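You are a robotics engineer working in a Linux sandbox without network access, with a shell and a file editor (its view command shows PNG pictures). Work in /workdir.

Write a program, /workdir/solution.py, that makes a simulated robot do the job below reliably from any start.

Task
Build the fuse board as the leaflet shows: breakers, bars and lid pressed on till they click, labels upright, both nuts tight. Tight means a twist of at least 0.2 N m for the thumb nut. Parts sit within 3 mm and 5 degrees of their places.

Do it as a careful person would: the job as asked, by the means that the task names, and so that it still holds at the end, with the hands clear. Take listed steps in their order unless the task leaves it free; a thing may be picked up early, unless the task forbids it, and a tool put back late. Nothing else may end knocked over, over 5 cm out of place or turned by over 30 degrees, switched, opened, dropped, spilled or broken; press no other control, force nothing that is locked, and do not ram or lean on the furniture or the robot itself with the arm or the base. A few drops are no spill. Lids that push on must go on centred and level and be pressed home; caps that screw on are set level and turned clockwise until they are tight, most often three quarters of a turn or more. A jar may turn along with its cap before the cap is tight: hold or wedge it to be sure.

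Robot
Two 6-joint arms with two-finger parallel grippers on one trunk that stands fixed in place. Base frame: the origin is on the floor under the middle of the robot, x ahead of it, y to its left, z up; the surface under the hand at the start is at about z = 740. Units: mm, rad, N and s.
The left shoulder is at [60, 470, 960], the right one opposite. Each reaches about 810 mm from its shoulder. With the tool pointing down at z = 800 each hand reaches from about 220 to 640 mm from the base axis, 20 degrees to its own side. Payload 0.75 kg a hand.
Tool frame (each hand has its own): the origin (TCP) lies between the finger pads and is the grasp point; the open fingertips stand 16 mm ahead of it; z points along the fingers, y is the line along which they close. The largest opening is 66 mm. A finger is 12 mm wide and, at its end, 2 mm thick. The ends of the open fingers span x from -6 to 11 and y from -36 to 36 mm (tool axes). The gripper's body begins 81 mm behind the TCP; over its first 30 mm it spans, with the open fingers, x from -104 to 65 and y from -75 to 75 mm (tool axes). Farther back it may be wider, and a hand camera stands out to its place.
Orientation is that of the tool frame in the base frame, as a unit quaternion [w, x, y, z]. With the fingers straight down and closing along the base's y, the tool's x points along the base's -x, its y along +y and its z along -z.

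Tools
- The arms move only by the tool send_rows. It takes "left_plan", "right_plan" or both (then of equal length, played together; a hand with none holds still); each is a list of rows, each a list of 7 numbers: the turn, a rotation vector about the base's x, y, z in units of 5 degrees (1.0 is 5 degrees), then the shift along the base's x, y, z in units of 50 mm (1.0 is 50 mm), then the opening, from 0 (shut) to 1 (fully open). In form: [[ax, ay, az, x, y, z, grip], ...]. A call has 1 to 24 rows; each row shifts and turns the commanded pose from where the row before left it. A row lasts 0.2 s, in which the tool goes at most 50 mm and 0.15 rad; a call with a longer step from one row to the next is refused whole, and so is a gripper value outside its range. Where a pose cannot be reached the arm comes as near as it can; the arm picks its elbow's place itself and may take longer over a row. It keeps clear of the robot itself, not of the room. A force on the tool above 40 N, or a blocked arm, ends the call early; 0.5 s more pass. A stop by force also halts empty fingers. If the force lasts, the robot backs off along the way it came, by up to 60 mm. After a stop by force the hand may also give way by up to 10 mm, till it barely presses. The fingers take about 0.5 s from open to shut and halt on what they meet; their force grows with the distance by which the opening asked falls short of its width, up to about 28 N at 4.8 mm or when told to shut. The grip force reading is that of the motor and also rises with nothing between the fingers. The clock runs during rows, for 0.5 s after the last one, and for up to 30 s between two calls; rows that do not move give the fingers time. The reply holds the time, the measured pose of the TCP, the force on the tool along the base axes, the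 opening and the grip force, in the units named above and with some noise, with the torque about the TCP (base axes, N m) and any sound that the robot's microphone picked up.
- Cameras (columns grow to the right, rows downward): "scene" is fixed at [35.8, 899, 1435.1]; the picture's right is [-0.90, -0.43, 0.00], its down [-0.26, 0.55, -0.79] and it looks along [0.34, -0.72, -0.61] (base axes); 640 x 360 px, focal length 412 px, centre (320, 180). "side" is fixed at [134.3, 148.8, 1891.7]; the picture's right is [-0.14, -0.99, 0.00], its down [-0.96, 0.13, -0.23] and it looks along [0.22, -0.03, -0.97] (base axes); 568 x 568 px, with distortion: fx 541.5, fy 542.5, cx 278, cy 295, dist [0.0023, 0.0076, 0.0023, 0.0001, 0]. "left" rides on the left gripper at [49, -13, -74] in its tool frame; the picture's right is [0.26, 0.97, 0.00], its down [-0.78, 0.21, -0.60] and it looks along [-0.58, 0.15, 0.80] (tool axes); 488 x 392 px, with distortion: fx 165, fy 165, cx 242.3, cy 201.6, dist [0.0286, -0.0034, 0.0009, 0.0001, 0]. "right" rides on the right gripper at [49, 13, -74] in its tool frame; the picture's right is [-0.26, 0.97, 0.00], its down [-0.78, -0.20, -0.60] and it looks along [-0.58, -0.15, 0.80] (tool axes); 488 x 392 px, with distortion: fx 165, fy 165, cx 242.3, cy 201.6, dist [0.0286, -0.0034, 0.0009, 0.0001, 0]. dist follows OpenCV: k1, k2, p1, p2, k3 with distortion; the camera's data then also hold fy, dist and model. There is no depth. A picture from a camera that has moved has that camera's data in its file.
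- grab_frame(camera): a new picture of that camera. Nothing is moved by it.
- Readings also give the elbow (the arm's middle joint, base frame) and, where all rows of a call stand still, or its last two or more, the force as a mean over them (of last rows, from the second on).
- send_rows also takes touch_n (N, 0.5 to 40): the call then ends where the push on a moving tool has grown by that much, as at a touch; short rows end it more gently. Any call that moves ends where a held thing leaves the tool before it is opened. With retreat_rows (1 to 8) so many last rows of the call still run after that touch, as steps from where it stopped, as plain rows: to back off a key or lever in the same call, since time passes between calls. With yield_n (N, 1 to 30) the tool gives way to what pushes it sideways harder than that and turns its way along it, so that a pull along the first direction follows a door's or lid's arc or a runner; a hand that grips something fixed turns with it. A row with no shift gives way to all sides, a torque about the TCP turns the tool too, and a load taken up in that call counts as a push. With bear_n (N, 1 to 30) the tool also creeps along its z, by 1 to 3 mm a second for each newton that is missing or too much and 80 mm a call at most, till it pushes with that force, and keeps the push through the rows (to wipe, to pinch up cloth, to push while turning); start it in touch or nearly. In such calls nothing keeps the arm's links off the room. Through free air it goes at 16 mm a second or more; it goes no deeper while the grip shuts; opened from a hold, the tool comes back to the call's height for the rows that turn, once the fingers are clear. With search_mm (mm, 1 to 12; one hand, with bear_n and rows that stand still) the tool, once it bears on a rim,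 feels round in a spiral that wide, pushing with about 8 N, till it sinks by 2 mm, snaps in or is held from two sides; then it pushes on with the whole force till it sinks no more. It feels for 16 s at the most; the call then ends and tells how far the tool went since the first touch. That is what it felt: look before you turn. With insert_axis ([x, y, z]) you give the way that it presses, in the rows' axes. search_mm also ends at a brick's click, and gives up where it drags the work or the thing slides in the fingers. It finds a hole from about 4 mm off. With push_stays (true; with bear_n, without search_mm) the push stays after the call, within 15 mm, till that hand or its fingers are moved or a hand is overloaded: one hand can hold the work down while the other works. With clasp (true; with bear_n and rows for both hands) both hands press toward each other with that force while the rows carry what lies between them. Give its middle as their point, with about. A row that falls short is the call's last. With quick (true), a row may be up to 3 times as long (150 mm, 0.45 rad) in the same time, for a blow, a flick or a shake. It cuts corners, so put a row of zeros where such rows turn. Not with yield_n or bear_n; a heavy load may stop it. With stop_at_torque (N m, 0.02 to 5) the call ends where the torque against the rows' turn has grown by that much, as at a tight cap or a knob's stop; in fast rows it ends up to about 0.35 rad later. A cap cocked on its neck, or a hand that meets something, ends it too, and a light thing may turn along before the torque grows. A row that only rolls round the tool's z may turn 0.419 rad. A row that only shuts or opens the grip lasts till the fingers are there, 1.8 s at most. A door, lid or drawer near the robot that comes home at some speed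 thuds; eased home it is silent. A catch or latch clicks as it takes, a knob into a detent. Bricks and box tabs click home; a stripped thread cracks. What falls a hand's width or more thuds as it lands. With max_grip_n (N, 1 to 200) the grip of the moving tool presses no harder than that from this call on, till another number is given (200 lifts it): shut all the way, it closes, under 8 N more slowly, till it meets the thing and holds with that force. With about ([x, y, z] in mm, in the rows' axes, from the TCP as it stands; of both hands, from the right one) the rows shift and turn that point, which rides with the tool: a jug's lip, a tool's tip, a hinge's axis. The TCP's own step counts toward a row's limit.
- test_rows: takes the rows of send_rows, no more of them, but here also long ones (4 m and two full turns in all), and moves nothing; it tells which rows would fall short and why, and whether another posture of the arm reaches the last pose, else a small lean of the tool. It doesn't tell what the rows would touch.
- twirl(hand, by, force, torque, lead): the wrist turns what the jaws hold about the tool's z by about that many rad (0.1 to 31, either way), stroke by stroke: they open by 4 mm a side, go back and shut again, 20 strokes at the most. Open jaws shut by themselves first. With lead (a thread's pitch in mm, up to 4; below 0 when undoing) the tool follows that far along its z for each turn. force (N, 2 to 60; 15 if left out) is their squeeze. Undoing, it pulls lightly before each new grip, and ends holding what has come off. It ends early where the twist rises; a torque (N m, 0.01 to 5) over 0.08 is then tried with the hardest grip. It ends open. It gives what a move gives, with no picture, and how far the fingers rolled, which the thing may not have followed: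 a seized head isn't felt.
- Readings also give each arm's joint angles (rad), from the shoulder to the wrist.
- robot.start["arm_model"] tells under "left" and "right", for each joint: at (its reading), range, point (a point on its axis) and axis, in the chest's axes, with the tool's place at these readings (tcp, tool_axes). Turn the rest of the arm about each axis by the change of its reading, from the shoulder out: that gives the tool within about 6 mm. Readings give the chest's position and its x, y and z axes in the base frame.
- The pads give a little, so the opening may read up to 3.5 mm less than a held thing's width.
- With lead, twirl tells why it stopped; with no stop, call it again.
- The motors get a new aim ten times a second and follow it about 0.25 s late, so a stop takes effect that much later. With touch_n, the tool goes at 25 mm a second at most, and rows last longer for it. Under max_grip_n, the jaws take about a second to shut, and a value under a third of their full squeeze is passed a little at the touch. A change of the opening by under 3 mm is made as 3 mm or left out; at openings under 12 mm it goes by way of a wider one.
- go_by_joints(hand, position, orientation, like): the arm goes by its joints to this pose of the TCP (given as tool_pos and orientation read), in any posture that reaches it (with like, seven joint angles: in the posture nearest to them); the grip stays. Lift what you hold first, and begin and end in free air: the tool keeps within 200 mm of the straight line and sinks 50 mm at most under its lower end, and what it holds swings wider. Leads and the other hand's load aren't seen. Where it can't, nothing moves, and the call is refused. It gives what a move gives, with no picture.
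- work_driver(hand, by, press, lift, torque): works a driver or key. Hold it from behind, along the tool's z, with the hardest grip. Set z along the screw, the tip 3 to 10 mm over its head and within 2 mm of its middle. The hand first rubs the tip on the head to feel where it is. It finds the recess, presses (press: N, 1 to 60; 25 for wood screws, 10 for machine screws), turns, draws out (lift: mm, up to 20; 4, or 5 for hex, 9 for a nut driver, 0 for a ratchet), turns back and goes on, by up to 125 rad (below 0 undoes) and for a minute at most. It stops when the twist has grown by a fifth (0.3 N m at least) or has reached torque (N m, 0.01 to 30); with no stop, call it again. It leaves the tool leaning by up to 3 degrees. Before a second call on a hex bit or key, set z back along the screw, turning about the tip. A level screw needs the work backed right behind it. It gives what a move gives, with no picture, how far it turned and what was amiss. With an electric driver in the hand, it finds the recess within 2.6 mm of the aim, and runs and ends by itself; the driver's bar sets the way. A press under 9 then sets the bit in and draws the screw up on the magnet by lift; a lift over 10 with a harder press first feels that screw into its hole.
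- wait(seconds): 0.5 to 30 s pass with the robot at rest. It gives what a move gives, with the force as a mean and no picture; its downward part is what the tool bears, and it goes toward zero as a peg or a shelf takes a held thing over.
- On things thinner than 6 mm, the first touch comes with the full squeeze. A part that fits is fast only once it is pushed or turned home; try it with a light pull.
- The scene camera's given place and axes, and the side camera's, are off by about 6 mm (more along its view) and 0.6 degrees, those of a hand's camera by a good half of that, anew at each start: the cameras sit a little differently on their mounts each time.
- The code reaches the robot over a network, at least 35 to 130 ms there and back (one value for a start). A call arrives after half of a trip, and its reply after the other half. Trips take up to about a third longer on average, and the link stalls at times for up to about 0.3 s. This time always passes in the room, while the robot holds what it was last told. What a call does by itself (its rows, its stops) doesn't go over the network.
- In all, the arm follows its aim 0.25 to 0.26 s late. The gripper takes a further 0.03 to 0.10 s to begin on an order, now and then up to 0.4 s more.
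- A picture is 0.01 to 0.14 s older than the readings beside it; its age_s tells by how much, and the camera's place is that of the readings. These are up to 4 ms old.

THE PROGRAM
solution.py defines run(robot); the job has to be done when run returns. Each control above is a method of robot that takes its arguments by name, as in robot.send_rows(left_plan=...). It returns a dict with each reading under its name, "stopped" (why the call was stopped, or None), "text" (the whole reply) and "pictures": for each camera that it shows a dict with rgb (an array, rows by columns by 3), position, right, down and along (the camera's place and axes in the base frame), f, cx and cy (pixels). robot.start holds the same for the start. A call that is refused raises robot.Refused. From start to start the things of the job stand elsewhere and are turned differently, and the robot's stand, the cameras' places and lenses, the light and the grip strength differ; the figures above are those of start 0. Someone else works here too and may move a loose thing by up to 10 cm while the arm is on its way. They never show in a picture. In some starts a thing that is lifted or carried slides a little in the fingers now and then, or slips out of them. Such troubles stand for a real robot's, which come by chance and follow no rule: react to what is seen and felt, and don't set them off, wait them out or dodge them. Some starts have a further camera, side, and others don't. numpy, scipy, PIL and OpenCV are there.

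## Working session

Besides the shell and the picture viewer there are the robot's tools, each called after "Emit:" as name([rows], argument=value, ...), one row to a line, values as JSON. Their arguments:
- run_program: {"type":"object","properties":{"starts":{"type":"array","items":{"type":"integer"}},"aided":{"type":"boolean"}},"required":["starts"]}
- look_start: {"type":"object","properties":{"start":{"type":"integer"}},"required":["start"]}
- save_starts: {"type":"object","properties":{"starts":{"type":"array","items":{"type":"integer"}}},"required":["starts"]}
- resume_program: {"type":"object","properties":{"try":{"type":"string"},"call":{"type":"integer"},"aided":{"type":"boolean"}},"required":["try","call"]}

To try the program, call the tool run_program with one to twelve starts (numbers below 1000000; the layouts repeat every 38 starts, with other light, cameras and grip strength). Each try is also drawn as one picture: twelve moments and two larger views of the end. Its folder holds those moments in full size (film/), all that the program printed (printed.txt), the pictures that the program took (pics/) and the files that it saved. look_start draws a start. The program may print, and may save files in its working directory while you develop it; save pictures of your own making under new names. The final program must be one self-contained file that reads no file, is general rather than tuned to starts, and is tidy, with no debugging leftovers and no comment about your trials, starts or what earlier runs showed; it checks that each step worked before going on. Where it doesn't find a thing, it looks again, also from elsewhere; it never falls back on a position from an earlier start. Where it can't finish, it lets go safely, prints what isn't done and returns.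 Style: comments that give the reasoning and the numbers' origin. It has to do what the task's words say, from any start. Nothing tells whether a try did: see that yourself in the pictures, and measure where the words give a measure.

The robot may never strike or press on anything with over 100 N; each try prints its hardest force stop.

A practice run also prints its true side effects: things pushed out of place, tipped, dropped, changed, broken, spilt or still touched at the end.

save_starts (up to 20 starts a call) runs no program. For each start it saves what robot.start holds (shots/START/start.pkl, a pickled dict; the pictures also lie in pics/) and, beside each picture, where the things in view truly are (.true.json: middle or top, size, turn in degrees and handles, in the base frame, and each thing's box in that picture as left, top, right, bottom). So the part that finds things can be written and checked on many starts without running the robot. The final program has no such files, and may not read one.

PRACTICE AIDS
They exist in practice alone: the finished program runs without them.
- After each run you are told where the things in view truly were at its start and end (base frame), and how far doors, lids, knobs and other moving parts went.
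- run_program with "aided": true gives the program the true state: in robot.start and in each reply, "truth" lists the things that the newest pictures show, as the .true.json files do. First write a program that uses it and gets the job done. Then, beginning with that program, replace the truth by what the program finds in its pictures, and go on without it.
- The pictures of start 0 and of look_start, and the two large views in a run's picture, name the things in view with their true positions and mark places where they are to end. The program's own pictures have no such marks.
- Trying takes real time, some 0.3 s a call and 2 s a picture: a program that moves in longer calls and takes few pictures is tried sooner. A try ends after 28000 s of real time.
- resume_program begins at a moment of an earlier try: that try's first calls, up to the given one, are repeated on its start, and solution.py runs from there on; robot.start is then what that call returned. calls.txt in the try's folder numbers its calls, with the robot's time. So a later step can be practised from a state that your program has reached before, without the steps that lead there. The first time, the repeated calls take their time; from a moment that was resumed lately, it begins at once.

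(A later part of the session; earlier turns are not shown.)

```bash
cd /workdir; for f in runs/01[0-8]_*/out.txt; do awk -v f=$f '/== grommet/{printf " |"} /look .* grommet .* part /{flag=1} /shade/{if(flag) printf " %s",$NF; flag=0} /upside down/{printf " UP"} END{print "   " f}' $f | grep -E '[0-9]\.[0-9]' | sed 's/runs.//;s/.out.txt//' | cut -c1-200; done
```

```text
 | 1.30 1.29 | 1.24 1.29 1.32 | 1.39 1.36 1.34   016_start100
 | 1.35 1.40 1.39 | 1.10 1.14 1.16 1.16 1.12 1.10 | 1.03 1.06   016_start101
 | 1.19 1.17 | 1.36 1.37 1.34 1.33 1.40 | 1.07 1.10   016_start116
 | 1.12 1.13 | 1.14 1.28 | 1.17 1.16   016_start133
 | 1.28 1.26 | 1.29 1.13 | 1.18 1.16 1.17   018_start200
 | 1.26 1.22 | 1.14 1.19 | 1.28 1.30 1.35   018_start201
 | 1.32 1.29 1.29 | 1.24 1.24 1.25 | 1.35 1.27 1.26 1.23   018_start202
 | 1.37 1.37 | 1.23 1.29 1.24 1.28 | 1.35 1.32 1.23   018_start203
 | 1.11 1.12 1.10 | 1.11 1.09 1.12 1.09 | 0.77 UP 0.91 0.92 0.93 0.89 0.88 0.91   018_start204
 | 1.33 1.40 | 1.22 1.17 1.16 1.17 | 1.19 1.23 1.21 1.25 1.21   018_start205
 | 1.22 1.16 | 1.16 1.28 1.24 | 1.45 1.37 1.34 1.28   018_start206
 | 1.30 1.19 1.21 1.26 1.23 | 1.27 1.20 | 1.18 1.20 1.16 1.18   018_start207
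```

```bash
cd /workdir; sed -n 690,760p runs/018_start204/out.txt | cut -c1-200
```

```text
 643     hold [ 0.2 -0.  -0.1][ 0.1 -1.5  0.3]  
 644     line err [-0.7 -2.4 -1.1]  part [-1.  -1.1 16.2][-0.4  0.2 -0.1]
 645    look r fixed 0.77 hand [ 0.1  0.2 -0.1] green 141/191 moved [ 0.1  0.2 -0.2][-0.1  0.2  0.1]  part [-0.9 -0.9 16. ][-0.5  0.4 -0. ]
 645     hold [-0.1 -0.   0.1][ 0.1 -0.1  0.1]  
 646     line err [ 0.5 -1.2  5.4]  part [ 0.3  0.4 17.9][ 0.4 -0.   0. ]
 647     line err [1.1 0.2 5.2]  part [0.9 1.5 7.2][0.7 0.  0.1]
 648     press 5 F [11.6, 5.9, 4.5] z 69.6  part [0.9 1.4 5.5][ 0.6  0.2 -0.3]
 649    look r fixed 0.75 hand [ 0.  -0.1  0.2] green 133/181 moved [ 0.1 -0.9  0.2][-2.1 -0.  -0. ]  part [0.7 0.4 5.7][-1.5  0.1 -0.4]
 649     hold [ 0.1  0.  -0.2][-0.1 -2.1  0. ]  
 652     line err [-0.5 -0.7  2. ] 
 652   inserted False
 653    look r fixed 0.79 hand [ 0.3  0.5 -0.1] green 169/197 moved [ 0.3 -0.4  0.8][-0.4 -0.5 -0.3] 
 655    look r fixed 0.69 hand [-0.2 -1.5 -1.5] green 138/224 moved [-0.6  0.2 -0.3][0.1 0.6 0.1] 
 655   lies_in True [0.6 0.2 7.3][-1.9  0.3 -0.5]
 655   thumb
 658    look l fixed 0.73 hand [-0.7  0.1 -1.3] green 59/71 moved [-0.2  0.   0. ][0.  0.1 0.1] 
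 659     line err [ 0.1 -2.   1.5] 
 660     press 12 F [-0.4, -0.7, 10.6] z 90.1 
 661     press 20 F [9.8, -7.5, 18.2] z 88.3 
 662     press 28 F [5.1, -4.4, 24.2] z 88.1 
 663     press 36 F [10.0, -8.4, 30.5] z 87.9 
 665     line err [ 0.2 -1.4 -1.8] 
 666    look l fixed 0.70 hand [-0.1  0.   0.6] green 44/94 moved [-2.1  2.1 -3.9][-2.6 -2.8  0.1] 
 666 !! green: the green is not to be seen at its seat
 666   recover
 666   seek
 668    look l fixed 0.64 hand [-0.2  0.6 -0.7]  
 670    look l fixed 0.67 hand [-0.1 -0.7  0.1]  
 670   seek
 672    look l fixed 0.67 hand [0.  0.5 0.7]  
 674    look l fixed 0.66 hand [-0.1 -0.3 -0.4]  
 676    look l fixed 0.63 hand [0.9 1.  0.2]  
 676     take green True [ -5.4 -57.2  45.2] share 0.74 of 1 tilt 6 gain 1822/2165 [ 1.7  2.4 -5. ][4.8 1.  1. ]
 678    look l fixed 0.69 hand [ 0.3 -0.6 -0. ] green 62/79 moved [0.4 0.6 0.8][-0.4 -0.3 -1. ] 
 680    look l fixed 0.61 hand [-0.8  0.1 -0.7] green 121/172 moved [ 0.4 -0.2 -2. ][ 0.6 -0.4  0.1] 
 680   lies_in True [-0.8  2.3  2.2][-5.8 -2.9 -0.7]
 680   thumb
 682    look l fixed 0.69 hand [ 0.  -0.2  0.8] green 103/165 moved [-0.3 -0.2  0.2][-0.5  0.2  0.4] 
 683     line err [ 1.4 -0.4  1.4] 
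 684     press 12 F [6.7, -5.7, 11.9] z 87.9 
 685     press 20 F [6.1, -5.2, 17.9] z 87.8 
 686     press 28 F [20.0, -14.1, 25.0] z 87.4 
 688     line err [-1.  -1.2 -1.4] 
 689    look l fixed 0.66 hand [-0.2 -0.1  0.3] green 104/156 moved [-0.2  0.2  0.7][-0.7 -0.1  0.4] 
 691    look l fixed 0.60 hand [ 0.3  0.3 -1.1] green 118/172 moved [-0.  -0.1 -0.7][ 0.3  0.2 -0.4] 
 691   lies_in True [-1.1  2.2  2.4][-6.8 -2.8 -0.3]
 691   thumb
 693    look l fixed 0.70 hand [-0.2 -0.3  0.4] green 92/133 moved [-0. -0.  0.][-0.1 -0.   0.1] 
 694     line err [0.4 1.  0.7] 
 695     press 12 F [-7.0, 5.4, 10.6] z 87.1 
 696     press 20 F [2.9, -1.7, 17.7] z 86.6 
 697     press 28 F [16.3, -10.8, 23.6] z 86.4 
 698     press 36 F [21.0, -12.8, 28.2] z 86.1 
 699    >> ['heard: snap']
 700     line err [ 1.1 -2.7  0.7] 
 700 == blank t 1134 wall 1878 wait 1630 pics 150
 700  pick blank right cost 17 at [-165.2  -46.4    8.5] tilt 90 w 44 pad [ 0.  -3.  58.5] lean 30 > 60 to [ -4.3 -77.1   6. ] True
 703    look r fixed 0.61 hand [-0.8  1.7  0.6] blank 168/193 moved [ 0.1 -0.2 -0. ][-0.   0.  -0.1] 
 704     line err [0.6 0.1 0.6] 
 705     line err [-0.3  0.7  2.2] 
 706     line err [-1.4  0.3  0.1] 
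 707     holds 43.7 32.4
 709    look r fixed 0.78 hand [ 0.6 -0.3 -0.7] blank 86/118 moved [ 0.8 -0.5 -1.3][-1.1 -0.4  0.4]  part [ 3.5 -6.5 84.1][-1.1 -0.5  0.4]
 709     hold [-0.3  0.1  0.6][ 0.2 -0.9 -0.3]  
 710     line err [-0.8  0.2 -0. ]  part [ 1.1 -2.9 43.2][-0.2  0.2  0.1]
 711    look r fixed 0.72 hand [0.1 0.1 0.4] blank 81/118 moved [0.1 0.2 0.5][0.3 0.2 0.2]  part [ 1.  -2.7 43.7][0.1 0.4 0.3]
 711     hold [-0.   0.1 -0. ][0.3 0.2 0.1]  
 712     line err [ 1.1  0.3 -0.1]  part [ 3.5 -2.8 38.2][0.  0.2 0.2]
 713     line err [0.8 0.1 1.1]  part [ 2.9 -2.7 37.5][0.3 0.2 0.1]
 714     line err [ 0.8 -0.1 -0.6]  part [ 2.9 -3.3 22.6][ 0.2  0.3 -0.1]
 715     line err [-0.9 -0.7 -4. ]  part [-1.  -0.9 13.3][0.  0.7 0.1]
```

```bash
cd /workdir; p(){ awk -v a=$2 -v b=$3 '$1>=a && $1<=b' runs/018_start$1/out.txt | cut -c1-190; echo; }; p 200 203 213; p 200 300 309; p 202 374 383; p 203 247 256; p 200 772 800
```

```text
 203     line err [-0.2 -0.   1. ] 
 203   inserted True
 203 == orange t 341 wall 512 wait 406 pics 43
 203  pick orange right cost 20 at [  47.6 -265.    38.3] tilt 0 w 44 pad [ 0.   0.  58.5] lean 15 > 15 to [-198.7 -163.8    0. ] False
 206    look r fixed 0.64 hand [-1.3 -2.4 -1. ] orange 227/248 moved [0.1 0.6 0. ][-0.  -0.1  0.6] 
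 207     line err [0.7 1.6 1.2] 
 208     line err [-1.4  0.2 -4. ] 
 209     line err [-1.6 -0.3 -4.2] 
 211     line err [1.7 0.9 7.3] 
 211 !! orange: the fingers missed their hold
 211   recover
 211  pick orange right cost 20 at [  47.7 -264.4   38.3] tilt 0 w 16 pad [ 0.  0. 56.] lean 15 > 15 to [-167.4 -140.6    0. ] False
 213     sync r [-0.2 -0.1 -0.4]

 300     line err [0.3 0.6 0.2] 
 300 == blue t 496 wall 821 wait 696 pics 60
 300  pick blue right cost 22 at [  47.5 -204.5   38.3] tilt 0 w 44 pad [ 0.   0.  58.5] lean 30 > 30 to [-194.4 -190.9    0. ] False
 303    look r fixed 0.71 hand [-1.5 -1.2 -1.7] blue 147/168 moved [0. 0. 0.][-0.  -0.  -0.1] 
 303     take cover False [226.  -79.4  28.7] share 0.06 of 1 tilt 6 gain 27109/9362 [ 0.7  0.3 -1.2][ 0.6  4.3 -2.5]
 303     take cover False [ 265.2 -166.4   15.8] share 0.09 of 1 tilt 0 gain 27108/9906 [ 0.3 -2.8 -0. ][ 0.1 -0.1 -0.6]
 304     line err [0.3 1.6 0.5] 
 305     line err [-1.  -2.5 -0.2] 
 306     line err [-1.4 -1.7 -4. ] 
 308     line err [-0.6 -1.  -1.5] 
 308 !! blue: the fingers missed their hold
 308   recover
 308  pick blue right cost 23 at [  47.5 -204.5   38.3] tilt 0 w 16 pad [ 0.  0. 56.] lean 30 > 30 to [-153.1 -142.5    0. ] False

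 374     line err [-0.8  0.2 -1.3] 
 374   inserted True
 374 == blue t 644 wall 1072 wait 898 pics 78
 374  pick blue right cost 22 at [  47.7 -205.9   38.7] tilt 0 w 44 pad [ 0.   0.  58.5] lean 22 > 22 to [-171.8  -17.4    0. ] False
 377    look r fixed 0.73 hand [-0.3  0.6  0.1] blue 156/180 moved [-0.   0.2  0. ][ 0.  -0.  -0.2] 
 378     line err [0.6 2.2 0.2] 
 379     line err [-0.   2.8 -3.4] 
 380     line err [ 0.2 -0.3 -4.7] 
 382     line err [-0.4  0.9 -3.4] 
 382 !! blue: the fingers missed their hold
 382   recover
 382  pick blue right cost 23 at [  47.7 -205.7   38.7] tilt 0 w 44 pad [ 0.  -3.  58.5] lean 60 > 60 to [ -1.1 -24.7   6. ] True

 247     line err [ 0.2  1.7 -2.6] 
 247   inserted True
 247 == main t 429 wall 720 wait 567 pics 53
 247  pick main right cost 35 at [  86.8 -400.    18.3] tilt 88 w 47 pad [33.  -6.  23.6] lean 16 > 15 to [  50.  -322.    17.2] False
 250    look r fixed 0.53 hand [-1.4 -1.8 -3.6] main 198/230 moved [-1.   0.6 -0.7][-0.4  1.   0.8] 
 251     line err [2.5 2.1 1.9] 
 252     line err [ 7.2 -3.   8.5] 
 253     line err [ 7.9 -3.3  8. ] 
 255     line err [ 1.3  5.5 -2.3] 
 255 !! main: the fingers missed their hold
 255   recover
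 255  pick main right cost 52 at [  85.8 -399.5   17.6] tilt 89 w 47 pad [33.  -6.  23.6] lean 7 > 8 to [-163.1 -144.    17.2] False

 774    look l fixed 0.76 hand [ 0.1  0.3 -1.3] nut 74/81 moved [ 0.1 -0.4 -0.8][ 0.  -0.1  0. ] 
 775     line err [-0.6  0.9 -5. ] 
 776     line err [-1.   0.5 -6.9] 
 777     line err [1.6 0.1 0.9] 
 778     twist 0.00 F [-16.1  10.6   3.3] 120 deg lean 30 err [-0.5 -0.8 -0.1] Mz 0.18 signs 0 24.1
 780     twist 0.33 F [-14.2   7.8   3.2] 120 deg lean 30 err [-0.8 -1.3 -0.4] Mz 0.18 signs 0 24.1
 782     twist 0.67 F [-16.5   9.2   2.8] 120 deg lean 30 err [-0.9 -1.3  0.2] Mz 0.15 signs 0 24.1
 784     twist 1.00 F [-17.5  11.1   3.6] 120 deg lean 30 err [-1.1 -1.4 -0.4] Mz 0.19 signs 0 24.1
 786     twist 1.33 F [-17.4  11.3   3.1] 120 deg lean 30 err [-1.2 -1.5 -0.6] Mz 0.18 signs 0 24.1
 788     twist 1.67 F [-17.9  12.1   2.2] 120 deg lean 30 err [-1.1 -1.2  0.5] Mz 0.13 signs 0 24.1
 790     line err [ 5.1 -2.2 25.1] 
 791    >> ['left hand out of reach, approached as far as the arm can: row 2 (row 2: the arm is stretched; short by 9.0 mm and 0.262 rad)']
 791 !! nut: the left arm fell short: out of reach
 791   recover
 792     line err [-1.1 -1.7  4.8] 
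 793     sync l [-0.1  0.   0. ]
 795    look l fixed 0.71 hand [ 0.7 -0.7  0.6] nut 53/61 moved [-0.  -0.3  0. ][-0.1 -0.   0. ] 
 795   screw
 797    look l fixed 0.77 hand [ 0.3  0.6 -0.1] nut 76/83 moved [-0.2  0.1  0.2][ 0.  -0.1 -0. ] 
 798     line err [-1.3  1.6 -5.8] 
 799     line err [-0.8  1.  -1.4] 
 800     twist 2.00 F [-17.6  12.2   1.6] 120 deg lean 30 err [ 0.1  1.5 -2. ] Mz 0.20 signs 0 24.1
```

```bash
cd /workdir; p(){ awk -v a=$2 -v b=$3 '$1>=a && $1<=b' runs/018_start$1/out.txt | cut -c1-190; echo; }; p 202 640 745 | grep -v 'line err'; p 207 725 775 | grep -v 'line err'
```

```text
 642     twist 6.11 F [ -4.1   2.7 -10.1] 25 deg lean 0 err [-0.4 -1.3 -1.6] Mz 0.15 signs 2 24.7
 644 == nut t 1119 wall 1829 wait 1614 pics 130
 644  pick nut right cost 10 at [-163.1 -126.3    8.6] tilt 1 w 25 pad [ 0.  0. 11.] lean 15 > 15 to [  -1.4 -120.1   70.4] True
 647    look r fixed 0.66 hand [-0.1  0.3  0.5] nut 79/89 moved [-0.4 -0.7  0. ][ 0.   0.  -1.3] 
 652 !! nut: the fingers missed their hold
 652   recover
 652  pick nut right cost 11 at [-163.5 -126.9    8.6] tilt 1 w 25 pad [ 0.  0. 11.] lean 22 > 22 to [  -1.6 -120.1   70.4] True
 654    look r fixed 0.64 hand [0.6 0.5 0. ] nut 79/87 moved [0.1 0.5 0. ][-0.  -0.   0.4] 
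 658     holds 24.3 33.3
 660    look r fixed 0.75 hand [-0.9 -1.3  0.1] nut 34/74 moved [-1.3 -3.4 -0.5][ 2.8 -0.1 -0. ]  part [ 1.8 -1.8 33.6][1.5 0.  0.2]
 660     hold [1.5 0.3 3.6][-0.2 -0.6 -0.1] WIDE part [ 1.9  0.1 30.3][-0.9  0.4  0.3] 
 662    look r fixed 0.75 hand [-0.1 -0.5 -0.2] nut 67/75 moved [-0.1 -0.4 -0.3][-0.1  0.   0.2]  part [ 2.2  5.1 26.8][-1.2 -0.1  1.2]
 662     hold [-0.  -0.   0.1][-0.  -0.  -0.2]  
 663    >> ['right hand out of reach, approached as far as the arm can: row 1 (row 1: joint 2 at its end (1 is at the shoulder); short by 10.0 ']
 663 !! nut: the right arm fell short: out of reach
 663   recover
 664   put
 666     sync r [-1.5 -0.8 -3.9]
 668    look r fixed 0.58 hand [ 1.2 -0.   0.5] nut 72/76 moved [ 1.5 -0.   0.4][ 0.3 -0.2 -0. ] 
 668     hold [ 0.2 -0.  -0.1][ 0.1 -0.2 -0. ]  
 672  pick nut right cost 13 at [-124.4 -296.     8.6] tilt 0 w 25 pad [ 0.  0. 11.] lean 22 > 23 to [  -1.2 -120.3   70.4] True
 674    look r fixed 0.56 hand [-0.4 -0.5 -0.2] nut 81/88 moved [-0.6 -0.3  0.3][ 0.1 -0.1  0.9] 
 678     holds 24.3 32.9
 680    look r fixed 0.82 hand [ 0.6  0.9 -0.3] nut 59/83 moved [1.1 0.6 0.3][ 0.2  0.  -0.2]  part [ 0.7  1.3 38.2][ 0.2 -0.1 -0.3]
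 680     hold [ 0.5  0.5 -0.5][ 0.  -0.1  0.2]  
 682    look r fixed 0.81 hand [ 0.3 -0.2 -0.1] nut 59/83 moved [ 0.5 -0.3  0.8][ 0.2  0.1 -0.3]  part [-0.2 -0.8 21.4][ 0.4 -0.1 -0.5]
 682     hold [ 0.5  0.2 -0.8][ 0.1 -0.1  0.3]  
 686    look r fixed 0.82 hand [0.2 0.3 0.1] nut 58/83 moved [0.2 0.3 0.5][ 0.1  0.3 -0.3]  part [-0.4  1.3 24. ][ 0.9 -1.1 -1. ]
 686     hold [ 0.2  0.1 -0.4][ 0.  -0.1  0.4]  
 690    look r fixed 0.81 hand [2.5 1.4 0.4] nut 58/83 moved [2.9 1.6 0.2][ 0.3 -0.6  0.1]  part [ 0.7  0.2 20.1][ 0.3 -0.6  0. ]
 690     hold [0.2 0.  0.4][0.2 0.6 0.2]  
 695    look r fixed 0.82 hand [ 0.5  0.  -0.4] nut 58/85 moved [ 0.7  0.1 -0.4][ 0.2 -0.1 -0.3]  part [-1.   0.4 19.9][ 0.9 -1.3 -0.2]
 695     hold [0.2 0.  0.1][0.1 0.2 0.4]  
 699    look r fixed 0.82 hand [ 1.5  0.7 -0.1] nut 59/85 moved [ 1.7  0.9 -0.3][ 0.4 -0.3 -0.2]  part [ 0.4  1.  22.8][ 0.3 -0.1 -0.2]
 699     hold [ 0.1 -0.   0.3][0.1 0.5 0.4]  
 704    look r fixed 0.81 hand [1.8 1.4 2.3] nut 57/85 moved [1.9 1.4 2.3][ 0.3 -0.3 -0.2]  part [ 0.2 -0.3 16.9][ 0.7 -1.3 -0.8]
 704     hold [0.1 0.  0. ][0.1 0.2 0.5]  
 709    look r fixed 0.80 hand [ 2.3  0.4 -2.5] nut 58/85 moved [ 2.5  0.4 -2.4][ 0.2  0.2 -0.3]  part [ 1.1 -0.2 12.1][ 1.1 -0.6 -0.1]
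 709     hold [ 0.3  0.  -0.1][ 0.1 -0.1  0.5]  
 713    look r fixed 0.81 hand [-0.2  0.4  0.1] nut 65/90 moved [-0.2  0.4  0.2][ 0.4 -0.5 -0.1]  part [-2.7  1.1 21.5][ 0.5 -0.3 -0.1]
 713     hold [ 0.1  0.  -0. ][0.1 0.7 0.2]  
 717    look r fixed 0.81 hand [ 0.3 -0.5 -0.2] nut 44/71 moved [ 1.3 -0.1 -0.7][  4.7 -12.2   0.6]  part [-0.8 -3.3 19.8][  4.7 -12.1   0.7]
 717     hold [-0.  -0.1  1.1][ 0.9 13.1  0.1]  
 717 !! nut: the nut has turned in the fingers
 717   recover
 718   put
 720    look r fixed 0.48 hand [-0.7 -1.2 -0.5] nut 50/71 moved [-0.  -0.7 -0.7][ 1.5 -2.1 -0.1] 
 720     hold [-0.7 -0.1  0.1][ 0.3 -2.7 -0.1]  
 724  pick nut left cost 13 at [-181.6 -178.2    8.6] tilt 0 w 25 pad [ 0.  0. 11.] lean 30 > 30 to [  -1.3 -121.7   70.4] True
 727    look l fixed 0.65 hand [ 0.8 -0.4  0.2] nut 89/98 moved [3.8 5.5 0.1][ -0.3  -0.2 -11.9] 
 730     holds 24.7 32.8
 732    look l fixed 0.63 hand [ 0.2 -1.4 -0.2] nut 67/75 moved [ 0.  -1.3 -0.2][-0.1 -0.5 -0.2]  part [ 0.6  0.9 32.9][-0.  -0.3  0.2]
 732     hold [ 0.3 -0.  -0.1][-0.2 -0.3  0.2]  
 734    look l fixed 0.61 hand [ 0.2 -0.1 -0.3] nut 62/75 moved [ 0.2 -0.1 -0.3][ 0.1 -0.1  0. ]  part [-0.6  0.6 17.8][ 0.3 -0.5  0.2]
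 734     hold [ 0. -0. -0.][-0.2 -0.   0.1]  
 738     press 5 F [2.0, -1.0, 7.7] z 89.3  part [ 0.5 -0.3  5.3][ 0.  -0.4  1.1]
 741   inserted False
 743    look l fixed 0.69 hand [-0.3  0.5  0.6] nut 54/64 moved [-0.4 -0.   0.5][-0.4  0.3 -0.1] 
 743     take nut True [  -1.7 -121.9   77.3] share 0.77 of 23 tilt 1 gain 671/296 [-0.4  0.7 -4.3][ 0.2 -0.5  4.4]
 743   lies_in True [-0.5  0.3  6.4][  0.4  -0.4 -40.5]
 743   screw

 726     twist 6.13 F [16.6 12.6 -1.9] 30 deg lean 29 err [-1.5 -1.7 -3.2] Mz 0.31 signs 1 24.8
 727     twist 6.21 F [ 6.   5.6 -3. ] 25 deg lean 29 err [-2.  -1.8 -3.4] Mz 0.12 signs 0 24.4
 728     twist 6.28 F [-12.9 -16.5   2.3] 25 deg lean 29 err [-2.7 -1.4 -3.4] Mz 0.19 signs 0 24.4
 729     twist 6.35 F [-13.7 -20.1   1.1] 25 deg lean 30 err [-3.4  0.2 -2.9] Mz 0.55 signs 0 24.4
 732     twist 6.42 F [16.2 12.9 -2.9] 30 deg lean 30 err [-1.9 -1.  -0.2] Mz 0.17 signs 2 24.8
 733     twist 6.50 F [-4.5 -6.2 -2.7] 25 deg lean 29 err [-2.1 -1.7 -0.8] Mz 0.23 signs 0 24.8
 734     twist 6.57 F [-10.1 -15.2   3.5] 25 deg lean 30 err [-1.2 -1.1 -0.9] Mz 0.43 signs 0 24.8
 737     twist 6.64 F [12.5  9.8 -2.3] 30 deg lean 29 err [-1.9 -0.6 -1.9] Mz 0.19 signs 1 24.8
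 738     twist 6.72 F [11.9 12.1 -0.4] 25 deg lean 29 err [-1.5 -0.7 -2.3] Mz 0.14 signs 0 24.8
 739     twist 6.79 F [ -8.6 -13.5   2.5] 25 deg lean 30 err [-1.8 -1.4 -2.6] Mz 0.37 signs 0 24.8
 742     twist 6.86 F [17.1 13.6 -0.5] 30 deg lean 29 err [-1.7 -1.1 -1.5] Mz 0.13 signs 1 24.8
 743     twist 6.94 F [-2.5 -1.4 -3. ] 25 deg lean 29 err [-2.2 -1.7 -2. ] Mz 0.21 signs 0 24.8
 744     twist 7.01 F [-11.3 -17.7   2.7] 25 deg lean 30 err [-1.1 -1.1 -2.2] Mz 0.39 signs 0 24.8
 747     twist 7.08 F [15.6 12.4 -1.5] 30 deg lean 30 err [-2.2 -1.3 -2.1] Mz 0.20 signs 1 24.8
 748     twist 7.17 F [-2.8 -3.9  3.9] 25 deg lean 29 err [-4.  -2.9 -2.5] Mz 0.28 signs 0 24.0
 749     twist 7.24 F [-23.7 -24.9   8.9] 25 deg lean 29 err [-8.7 -1.9 -2.5] Mz 0.25 signs 0 21.2
 751 !! nut: the fingers have lost the nut
 751   recover
 753     sync r [ 1.7 -1.8  0.1]
 754    look r fixed 0.76 hand [-0.6 -0.2  1.1] nut 61/68 moved [ 0.1 -0.1  0.1][-0.1 -0.   0.1] 
 754   screw
 756    look r fixed 0.75 hand [ 0.2 -0.7 -0.8] nut 80/93 moved [0.5 0.5 0.2][ 0. -0.  0.] 
 760     twist 7.24 F [16.  12.7 -0.7] 30 deg lean 30 err [-0.4 -0.9 -0.6] Mz 0.14 signs 1 24.8
 761     twist 7.32 F [ 7.1  7.4 -0.6] 25 deg lean 30 err [-0.5 -1.  -1. ] Mz 0.18 signs 0 24.8
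 762     twist 7.39 F [-11.9 -16.2   3.5] 25 deg lean 30 err [-0.2 -0.9 -1.3] Mz 0.38 signs 0 24.8
 765     twist 7.46 F [15.8 13.6 -1.3] 30 deg lean 30 err [-0.5 -0.7 -1.1] Mz 0.18 signs 1 24.8
 766     twist 7.54 F [ 3.8  3.5 -1.4] 25 deg lean 30 err [-0.8 -1.2 -1.7] Mz 0.25 signs 0 24.8
 767     twist 7.61 F [-11.1 -15.5   2. ] 25 deg lean 30 err [-0.9 -0.9 -1.9] Mz 0.42 signs 0 24.8
 770     twist 7.68 F [17.9 13.6 -2.3] 30 deg lean 29 err [-0.5 -0.8 -1.4] Mz 0.18 signs 1 24.8
 771     twist 7.76 F [-2.6 -4.2 -3.6] 25 deg lean 29 err [-1.2 -1.4 -2. ] Mz 0.21 signs 0 24.8
 772     twist 7.83 F [-12.1 -16.4   3.6] 25 deg lean 30 err [ 0.3 -0.7 -2.1] Mz 0.42 signs 0 24.8
 775     twist 7.90 F [16.1 14.3 -2.1] 30 deg lean 30 err [ 0.3 -0.3 -2.2] Mz 0.19 signs 1 24.8
```

```bash
cd /workdir; for s in 200 201 202 203 204 207; do echo "== $s"; awk '/twist/{l[n++]=$0} /== nut|== lid/{for(i=(n>5?n-5:0);i<n;i++)print l[i]; n=0; print "-"}' runs/018_start$s/out.txt | sed 's/F \[[^]]*\]//' | cut -c1-120; done; cat src/35_belief.py | sed -n 1,60p
```

```text
== 200
-
 742     twist 5.90  25 deg lean 0 err [0.5 0.5 0.2] Mz 0.08 signs 0 24.1
 743     twist 5.97  25 deg lean 0 err [0.2 0.3 0.2] Mz 0.07 signs 0 24.1
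 744     twist 6.04  25 deg lean 0 err [ 0.3 -0.   0.1] Mz 0.11 signs 0 24.1
 747     twist 6.11  25 deg lean 0 err [-0.9  1.8 -2.2] Mz 0.25 signs 0 24.1
 750     twist 6.18  25 deg lean 1 err [ 0.7 -5.5  3.2] Mz 0.27 signs 1 23.8
-
 846     twist 6.17  30 deg lean 29 err [-1.2  4.6 -1.1] Mz 0.20 signs 0 24.1
 849     twist 6.25  30 deg lean 30 err [-1.7  0.6 -2.6] Mz 0.27 signs 1 24.8
 850     twist 6.33  30 deg lean 29 err [-2.6  3.1 -2.8] Mz 0.06 signs 0 24.1
 853     twist 6.42  30 deg lean 29 err [-4.1  1.  -1.9] Mz 0.20 signs 1 24.1
 856     twist 6.50  30 deg lean 30 err [-1.5  0.8 -2.4] Mz 0.31 signs 2 24.8
-
== 201
-
 527     twist 5.83  25 deg lean 0 err [-1.6 -0.2 -6.5] Mz 0.05 signs 0 24.1
 528     twist 5.90  25 deg lean 0 err [-1.9 -0.1 -6.5] Mz 0.04 signs 0 24.1
 529     twist 5.97  25 deg lean 0 err [-2.  -0.  -6.4] Mz 0.07 signs 0 24.1
 530     twist 6.04  25 deg lean 0 err [-2.1  0.1 -6. ] Mz 0.23 signs 0 24.1
 533     twist 6.11  25 deg lean 1 err [-0.3 -2.6  3.8] Mz 0.37 signs 1 24.8
-
 606     twist 6.39  25 deg lean 0 err [-2.5  0.8 -4.3] Mz 0.20 signs 0 24.8
 609     twist 6.46  25 deg lean 0 err [ 1.8 -3.5  0.9] Mz 0.18 signs 1 24.1
 617     twist 6.53  25 deg lean 0 err [-1.4  0.5 -0.5] Mz 0.18 signs 2 24.8
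 618     twist 6.60  25 deg lean 0 err [-0.2  0.4 -0.8] Mz 0.22 signs 0 24.8
 621     twist 6.67  25 deg lean 1 err [-4.4  1.3 -3. ] Mz 0.21 signs 1 24.8
-
== 202
-
 636     twist 5.83  25 deg lean 0 err [1.1 1.1 0.2] Mz 0.06 signs 0 24.3
 637     twist 5.90  25 deg lean 0 err [1.5 1.  0.3] Mz 0.04 signs 0 24.3
 638     twist 5.97  25 deg lean 0 err [1.9 0.7 0.3] Mz 0.16 signs 0 24.3
 639     twist 6.04  25 deg lean 0 err [ 1.4  0.3 -0.1] Mz 0.36 signs 0 24.3
 642     twist 6.11  25 deg lean 0 err [-0.4 -1.3 -1.6] Mz 0.15 signs 2 24.7
-
 800     twist 5.75  30 deg lean 22 err [ 0.1 -0.1 -0.1] Mz 0.01 signs 0 24.3
 801     twist 5.83  30 deg lean 21 err [-0.2 -0.4 -0.2] Mz 0.10 signs 0 24.3
 802     twist 5.92  30 deg lean 22 err [ 0.1 -0.3 -0.1] Mz 0.14 signs 0 24.3
 811     twist 6.00  30 deg lean 22 err [-0.3 -0.2 -1.7] Mz 0.39 signs 0 24.3
 814     twist 6.08  30 deg lean 22 err [-0.3 -0.1  0.4] Mz 0.28 signs 2 24.3
-
== 203
-
 879     twist 5.83  25 deg lean 0 err [-0.9 -2.5 -1.9] Mz 0.02 signs 0 24.4
 880     twist 5.90  25 deg lean 0 err [-1.6 -2.2 -2. ] Mz -0.08 signs 0 24.4
 881     twist 5.97  25 deg lean 0 err [-2.  -1.7 -2.1] Mz 0.06 signs 0 24.4
 882     twist 6.04  25 deg lean 0 err [-1.7 -0.8 -2.1] Mz 0.32 signs 0 24.6
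 885     twist 6.11  25 deg lean 1 err [ 0.7 -4.7  3.1] Mz 0.23 signs 2 23.9
-
 973     twist 5.81  30 deg lean 30 err [-0.1  0.4 -0.8] Mz 0.12 signs 0 24.8
 974     twist 5.89  30 deg lean 30 err [-0.1  0.3 -0.6] Mz 0.03 signs 0 24.8
 975     twist 5.97  25 deg lean 30 err [-0.6  0.7 -0.8] Mz 0.27 signs 0 24.8
 978     twist 6.04  30 deg lean 30 err [-0.3  0.5 -1. ] Mz 0.36 signs 1 24.8
 981     twist 6.12  30 deg lean 30 err [-0.4  0.8 -1.8] Mz 0.32 signs 2 24.8
-
== 204
-
 879     twist 5.90  25 deg lean 0 err [ 0.9  0.7 -0. ] Mz 0.04 signs 0 25.1
 880     twist 5.97  25 deg lean 0 err [ 1.1  0.6 -0.4] Mz 0.06 signs 0 25.1
 881     twist 6.04  25 deg lean 0 err [-1.1 -0.2 -0.2] Mz 0.10 signs 0 24.3
 884     twist 6.11  25 deg lean 0 err [ 0.4 -0.3  0.3] Mz 0.42 signs 0 24.3
 887     twist 6.18  25 deg lean 0 err [-0.7  1.6 -2.5] Mz 0.41 signs 2 24.3
-
 970     twist 5.83  30 deg lean 30 err [-0.7 -0.7  0.8] Mz 0.05 signs 0 25.1
 971     twist 5.92  25 deg lean 30 err [-1.  -0.2  0.9] Mz 0.01 signs 0 25.1
 972     twist 5.99  25 deg lean 30 err [-1.2 -0.2  1. ] Mz 0.23 signs 0 25.1
 973     twist 6.06  25 deg lean 30 err [-0.8 -0.2  0.8] Mz 0.39 signs 0 24.3
 982     twist 6.13  30 deg lean 30 err [ 0.5 -0.3  3.4] Mz 0.32 signs 2 25.1
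-
== 207
-
 613     twist 5.76  25 deg lean 0 err [ 0.1 -0.9 -0.4] Mz 0.04 signs 0 24.8
 614     twist 5.83  25 deg lean 0 err [-0.  -1.  -0.5] Mz 0.11 signs 0 24.8
 615     twist 5.90  25 deg lean 0 err [-0.5 -0.5 -0.5] Mz 0.07 signs 0 24.8
 616     twist 5.97  25 deg lean 0 err [-0.4 -0.5 -0.5] Mz 0.20 signs 0 24.8
 619     twist 6.04  25 deg lean 0 err [ 0.4 -0.7 -0.6] Mz 0.38 signs 1 24.4
-
 901     twist 9.16  25 deg lean 30 err [-1.7 -1.7 -1. ] Mz 0.32 signs 0 24.8
 902     twist 9.23  25 deg lean 30 err [-1.1 -1.3 -1.1] Mz 0.53 signs 0 24.4
 905     twist 9.29  30 deg lean 30 err [-0.5 -0.5 -0.6] Mz 0.30 signs 2 24.8
 906     twist 9.38  25 deg lean 30 err [-1.3 -1.5 -1.2] Mz 0.33 signs 0 24.8
 907     twist 9.45  25 deg lean 30 err [-1.5 -1.5 -1.3] Mz 0.50 signs 0 24.4
-
# ---------------------------------------------------------------- what is known, and how well

class Belief:
    """A Kalman filter over the corrections of frames. The frames hold the means; this holds their covariance."""

    def __init__(self):
        self.slots, self.P, self.moved = {}, np.zeros((0, 0)), np.zeros(0)

    def admit(self, frame, spread, pivot=None):
        """Takes a frame in, or forgets all that was known of it, and leaves it uncertain by spread."""
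        if frame not in self.slots:
            self.slots[frame] = slice(len(self.P), len(self.P) + len(spread))
            self.P, self.moved = np.pad(self.P, (0, len(spread))), np.pad(self.moved, (0, len(spread)))
        slot = self.slots[frame]
        self.P[slot], self.P[:, slot] = 0, 0
        self.loosen(frame, spread, pivot)

    def loosen(self, frame, spread, pivot=None):
        """Adds to a frame's doubt. It may have turned about its origin, or about a pivot in its parent's frame."""
        slot, root = self.slots[frame], np.diag(spread)
        if pivot is not None:
            root[:3, 3:] = np.cross(root[3:, 3:], frame.local[:3, 3] - pivot).T
        self.P[slot, slot] += root @ root.T

    def fade(self, frame, kept, spread):
        """Keeps only a share of what is known of each of a frame's numbers; the rest is drawn anew."""
        slot = self.slots[frame]
        self.P[slot] *= kept[:, None]
        self.P[:, slot] *= kept
        self.loosen(frame, spread * np.sqrt(1 - kept ** 2))

    def memory(self):
        return self.P.copy(), {frame: frame.mean for frame in self.slots}

    def recall(self, memory):
        self.P, self.moved[:] = memory[0].copy(), 0
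        for frame, mean in memory[1].items():
            frame.mean = mean

    def twists(self, frame):
        """How each unknown moves a frame, through its own pose or those of its parents."""
        J = np.zeros((6, len(self.P)))
        while frame is not None:
            if frame in self.slots:
                J[:, self.slots[frame]] = frame.twists()
            frame = frame.parent
        return J

    def doubt(self, frame, other, point):
        """The standard deviation in mm of a point on one frame, seen from another."""
        J = self.twists(frame) - self.twists(other)
        J = J[:3] + np.cross(J[3:].T, point).T
        return np.sqrt(np.trace(J @ self.P @ J.T))

    def apply(self, step):
        for frame, slot in self.slots.items():
            if frame.local is not None:
                frame.correct(step[slot])
        self.moved += step
```

```bash
cd /workdir; awk '$1>=553 && $1<=622' runs/018_start201/out.txt | grep -E 'twist|look' | cut -c1-140; awk '$1>=820 && $1<=857' runs/018_start200/out.txt | grep -E 'twist|look' | cut -c1-140; ls runs/018_start201; cat runs/018_start201/printed.txt | tail -30 | cut -c1-300
```

```text
 553    look r fixed 0.71 hand [-1.   0.   0.3] nut 54/62 moved [-0.7  0.3  0.6][ 1.8 -0.5 -0.8] 
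 555    look r fixed 0.76 hand [ 0.9  0.2 -0.6] nut 92/101 moved [ 0.2 -0.3 -0.6][ 0.1  0.2 -0. ] 
 559     twist 0.00 F [7.9 6.6 7.5] 275 deg lean 1 err [-0.2 -2.4 -2.6] Mz 0.02 signs 0 24.8
 561     twist 0.76 F [ 9.8  7.7 12.1] 275 deg lean 1 err [0.8 1.8 3.4] Mz 0.08 signs 0 24.1
 563     twist 1.53 F [-9.4 -8.5  1.3] 275 deg lean 1 err [-0.3 -1.9 -3.6] Mz 0.07 signs 0 24.1
 567    look r fixed 0.76 hand [0.3 0.3 0.7] nut 92/101 moved [-0.4 -0.2  0.6][-0.   0.1 -0.1] 
 570     twist 2.29 F [14.5  8.7 13.1] 275 deg lean 0 err [ 0.5 -2.1 -1.7] Mz 0.07 signs 0 24.1
 572     twist 3.06 F [ -1.6  -2.  -11. ] 275 deg lean 1 err [-2.  -4.1 -6.6] Mz 0.02 signs 0 24.1
 574     twist 3.82 F [-0.1  0.4  3.6] 275 deg lean 0 err [-0.8  1.8 -0.1] Mz 0.05 signs 0 24.1
 578    look r fixed 0.77 hand [ 1.9  0.6 -0.5] nut 85/94 moved [-0.5 -0.4  0.3][ 0.1 -0.  -0. ] 
 582     twist 4.58 F [15.4  9.8 -5.3] 275 deg lean 0 err [-1.3 -0.5 -0.1] Mz 0.09 signs 0 24.1
 585     twist 5.35 F [22.8 15.8 -1.1] 25 deg lean 0 err [-0.7 -1.5 -3.2] Mz 0.07 signs 0 24.5
 586     twist 5.42 F [12.5  8.3 -4.9] 25 deg lean 0 err [-1.2 -1.7 -3.1] Mz 0.05 signs 0 24.1
 587     twist 5.49 F [-12.9 -11.4   0.9] 25 deg lean 1 err [-1.2 -1.7 -3.2] Mz 0.03 signs 0 24.1
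 588     twist 5.56 F [-17.  -12.8  -0.9] 25 deg lean 0 err [-1.7 -1.6 -3.3] Mz 0.06 signs 0 24.1
 589     twist 5.62 F [-17.3 -13.3   0.3] 25 deg lean 1 err [-1.8 -1.4 -3.4] Mz 0.05 signs 0 24.1
 590     twist 5.69 F [-8.5 -6.2  3.6] 25 deg lean 1 err [-1.8 -1.3 -3.5] Mz 0.08 signs 0 24.1
 591     twist 5.76 F [22.4 14.9 -0.8] 25 deg lean 1 err [-2.  -1.2 -3.6] Mz 0.05 signs 0 24.1
 592     twist 5.83 F [-0.6 -1.2 -6.7] 25 deg lean 1 err [-1.9 -0.6 -2.5] Mz 0.03 signs 0 24.1
 593     twist 5.90 F [10.9  8.2 -7.6] 25 deg lean 0 err [-1.8 -0.8 -3.5] Mz 0.06 signs 0 24.1
 594     twist 5.97 F [-10.9  -7.7  -0.3] 25 deg lean 0 err [-1.5 -0.7 -3.5] Mz 0.08 signs 0 24.1
 595     twist 6.04 F [-2.4 -1.4  1.3] 25 deg lean 0 err [-1.3 -0.9 -3.8] Mz 0.12 signs 0 24.1
 598     twist 6.11 F [17.1 10.   0.2] 25 deg lean 0 err [-1.  -1.7 -2.3] Mz 0.29 signs 0 24.1
 601     twist 6.18 F [15.2 10.2 10.1] 25 deg lean 0 err [-0.6 -1.7 -2.1] Mz 0.13 signs 1 24.1
 602     twist 6.25 F [17.7  8.5  9.6] 25 deg lean 0 err [ 1.1 -4.5 -2.9] Mz 0.11 signs 0 24.1
 605     twist 6.32 F [7.5 6.7 4. ] 25 deg lean 1 err [-2.6  0.1 -4. ] Mz 0.18 signs 1 24.5
 606     twist 6.39 F [ 2.1  3.4 -8.9] 25 deg lean 0 err [-2.5  0.8 -4.3] Mz 0.20 signs 0 24.8
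 609     twist 6.46 F [5.6 1.9 4.5] 25 deg lean 0 err [ 1.8 -3.5  0.9] Mz 0.18 signs 1 24.1
 613    look r fixed 0.76 hand [ 1.2  0.7 -0.4] nut 86/100 moved [-0.8 -0.2  0.3][-0.   0.  -0.1] 
 617     twist 6.53 F [-17.5 -11.4   3.8] 25 deg lean 0 err [-1.4  0.5 -0.5] Mz 0.18 signs 2 24.8
 618     twist 6.60 F [-2.2 -0.8  7. ] 25 deg lean 0 err [-0.2  0.4 -0.8] Mz 0.22 signs 0 24.8
 621     twist 6.67 F [-18.2 -10.6   0.4] 25 deg lean 1 err [-4.4  1.3 -3. ] Mz 0.21 signs 1 24.8
 821     twist 4.67 F [-18.7  12.    3.8] 120 deg lean 30 err [-0.5  1.9 -1.3] Mz 0.17 signs 0 24.1
 823     twist 5.00 F [ 7.1 -4.4  3.9] 120 deg lean 30 err [-0.3  2.  -2.9] Mz -0.05 signs 0 24.1
 826     twist 5.33 F [ 14.  -16.1  -2.4] 30 deg lean 30 err [-1.8  1.6 -3.2] Mz 0.08 signs 0 24.1
 827     twist 5.42 F [ 9.5 -7.7 -3.5] 30 deg lean 29 err [-1.6  1.8 -3.3] Mz 0.03 signs 0 24.1
 828     twist 5.50 F [-13.4  10.1   1.9] 30 deg lean 30 err [-1.2  2.2 -3.5] Mz 0.12 signs 0 24.1
 829     twist 5.58 F [-17.1  11.7   1.3] 30 deg lean 30 err [-0.4  2.3 -3.5] Mz 0.22 signs 0 24.1
 832     twist 5.67 F [ 13.6 -15.4  -1.9] 30 deg lean 30 err [-1.2  1.4 -2.2] Mz 0.09 signs 0 24.1
 833     twist 5.75 F [ 14.4 -14.8  -2.3] 30 deg lean 30 err [-1.2  1.6 -2.5] Mz 0.01 signs 0 24.1
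 834     twist 5.83 F [-13.2   9.7   3. ] 30 deg lean 30 err [-1.3  1.6 -2.8] Mz 0.11 signs 0 24.1
 835     twist 5.92 F [-18.3  11.8   1.6] 30 deg lean 30 err [-0.8  1.5 -2.9] Mz 0.18 signs 0 24.1
 839    look l fixed 0.75 hand [ 0.5 -0.9 -0.4] nut 75/83 moved [-0.2  0.4  0.4][-0.  -0.  -0.1] 
 844     twist 6.00 F [ 14.9 -17.1  -0.5] 30 deg lean 30 err [ 0.7 -0.5  0.2] Mz 0.27 signs 0 24.1
 845     twist 6.08 F [ 6.1 -7.5 -0.1] 30 deg lean 30 err [-1.8  0.9 -0.3] Mz 0.17 signs 0 24.8
 846     twist 6.17 F [-17.1  15.    6.8] 30 deg lean 29 err [-1.2  4.6 -1.1] Mz 0.20 signs 0 24.1
 849     twist 6.25 F [ 13.3 -16.7  -2.6] 30 deg lean 30 err [-1.7  0.6 -2.6] Mz 0.27 signs 1 24.8
 850     twist 6.33 F [ 6.9 -7.1  1.3] 30 deg lean 29 err [-2.6  3.1 -2.8] Mz 0.06 signs 0 24.1
 853     twist 6.42 F [  6.9 -10.8   1.4] 30 deg lean 29 err [-4.1  1.  -1.9] Mz 0.20 signs 1 24.1
 856     twist 6.50 F [  9.7 -12.3  -0.7] 30 deg lean 30 err [-1.5  0.8 -2.4] Mz 0.31 signs 2 24.8
calls.txt
film
film.png
found.pkl
hold
log.pkl
out.txt
ov
pics
printed.txt
solution.py
st
91 neutral: the neutral is not where it was
642 The fuse board is built.
642 end t 1126 wall 1955 wait 1763 pics 114
```

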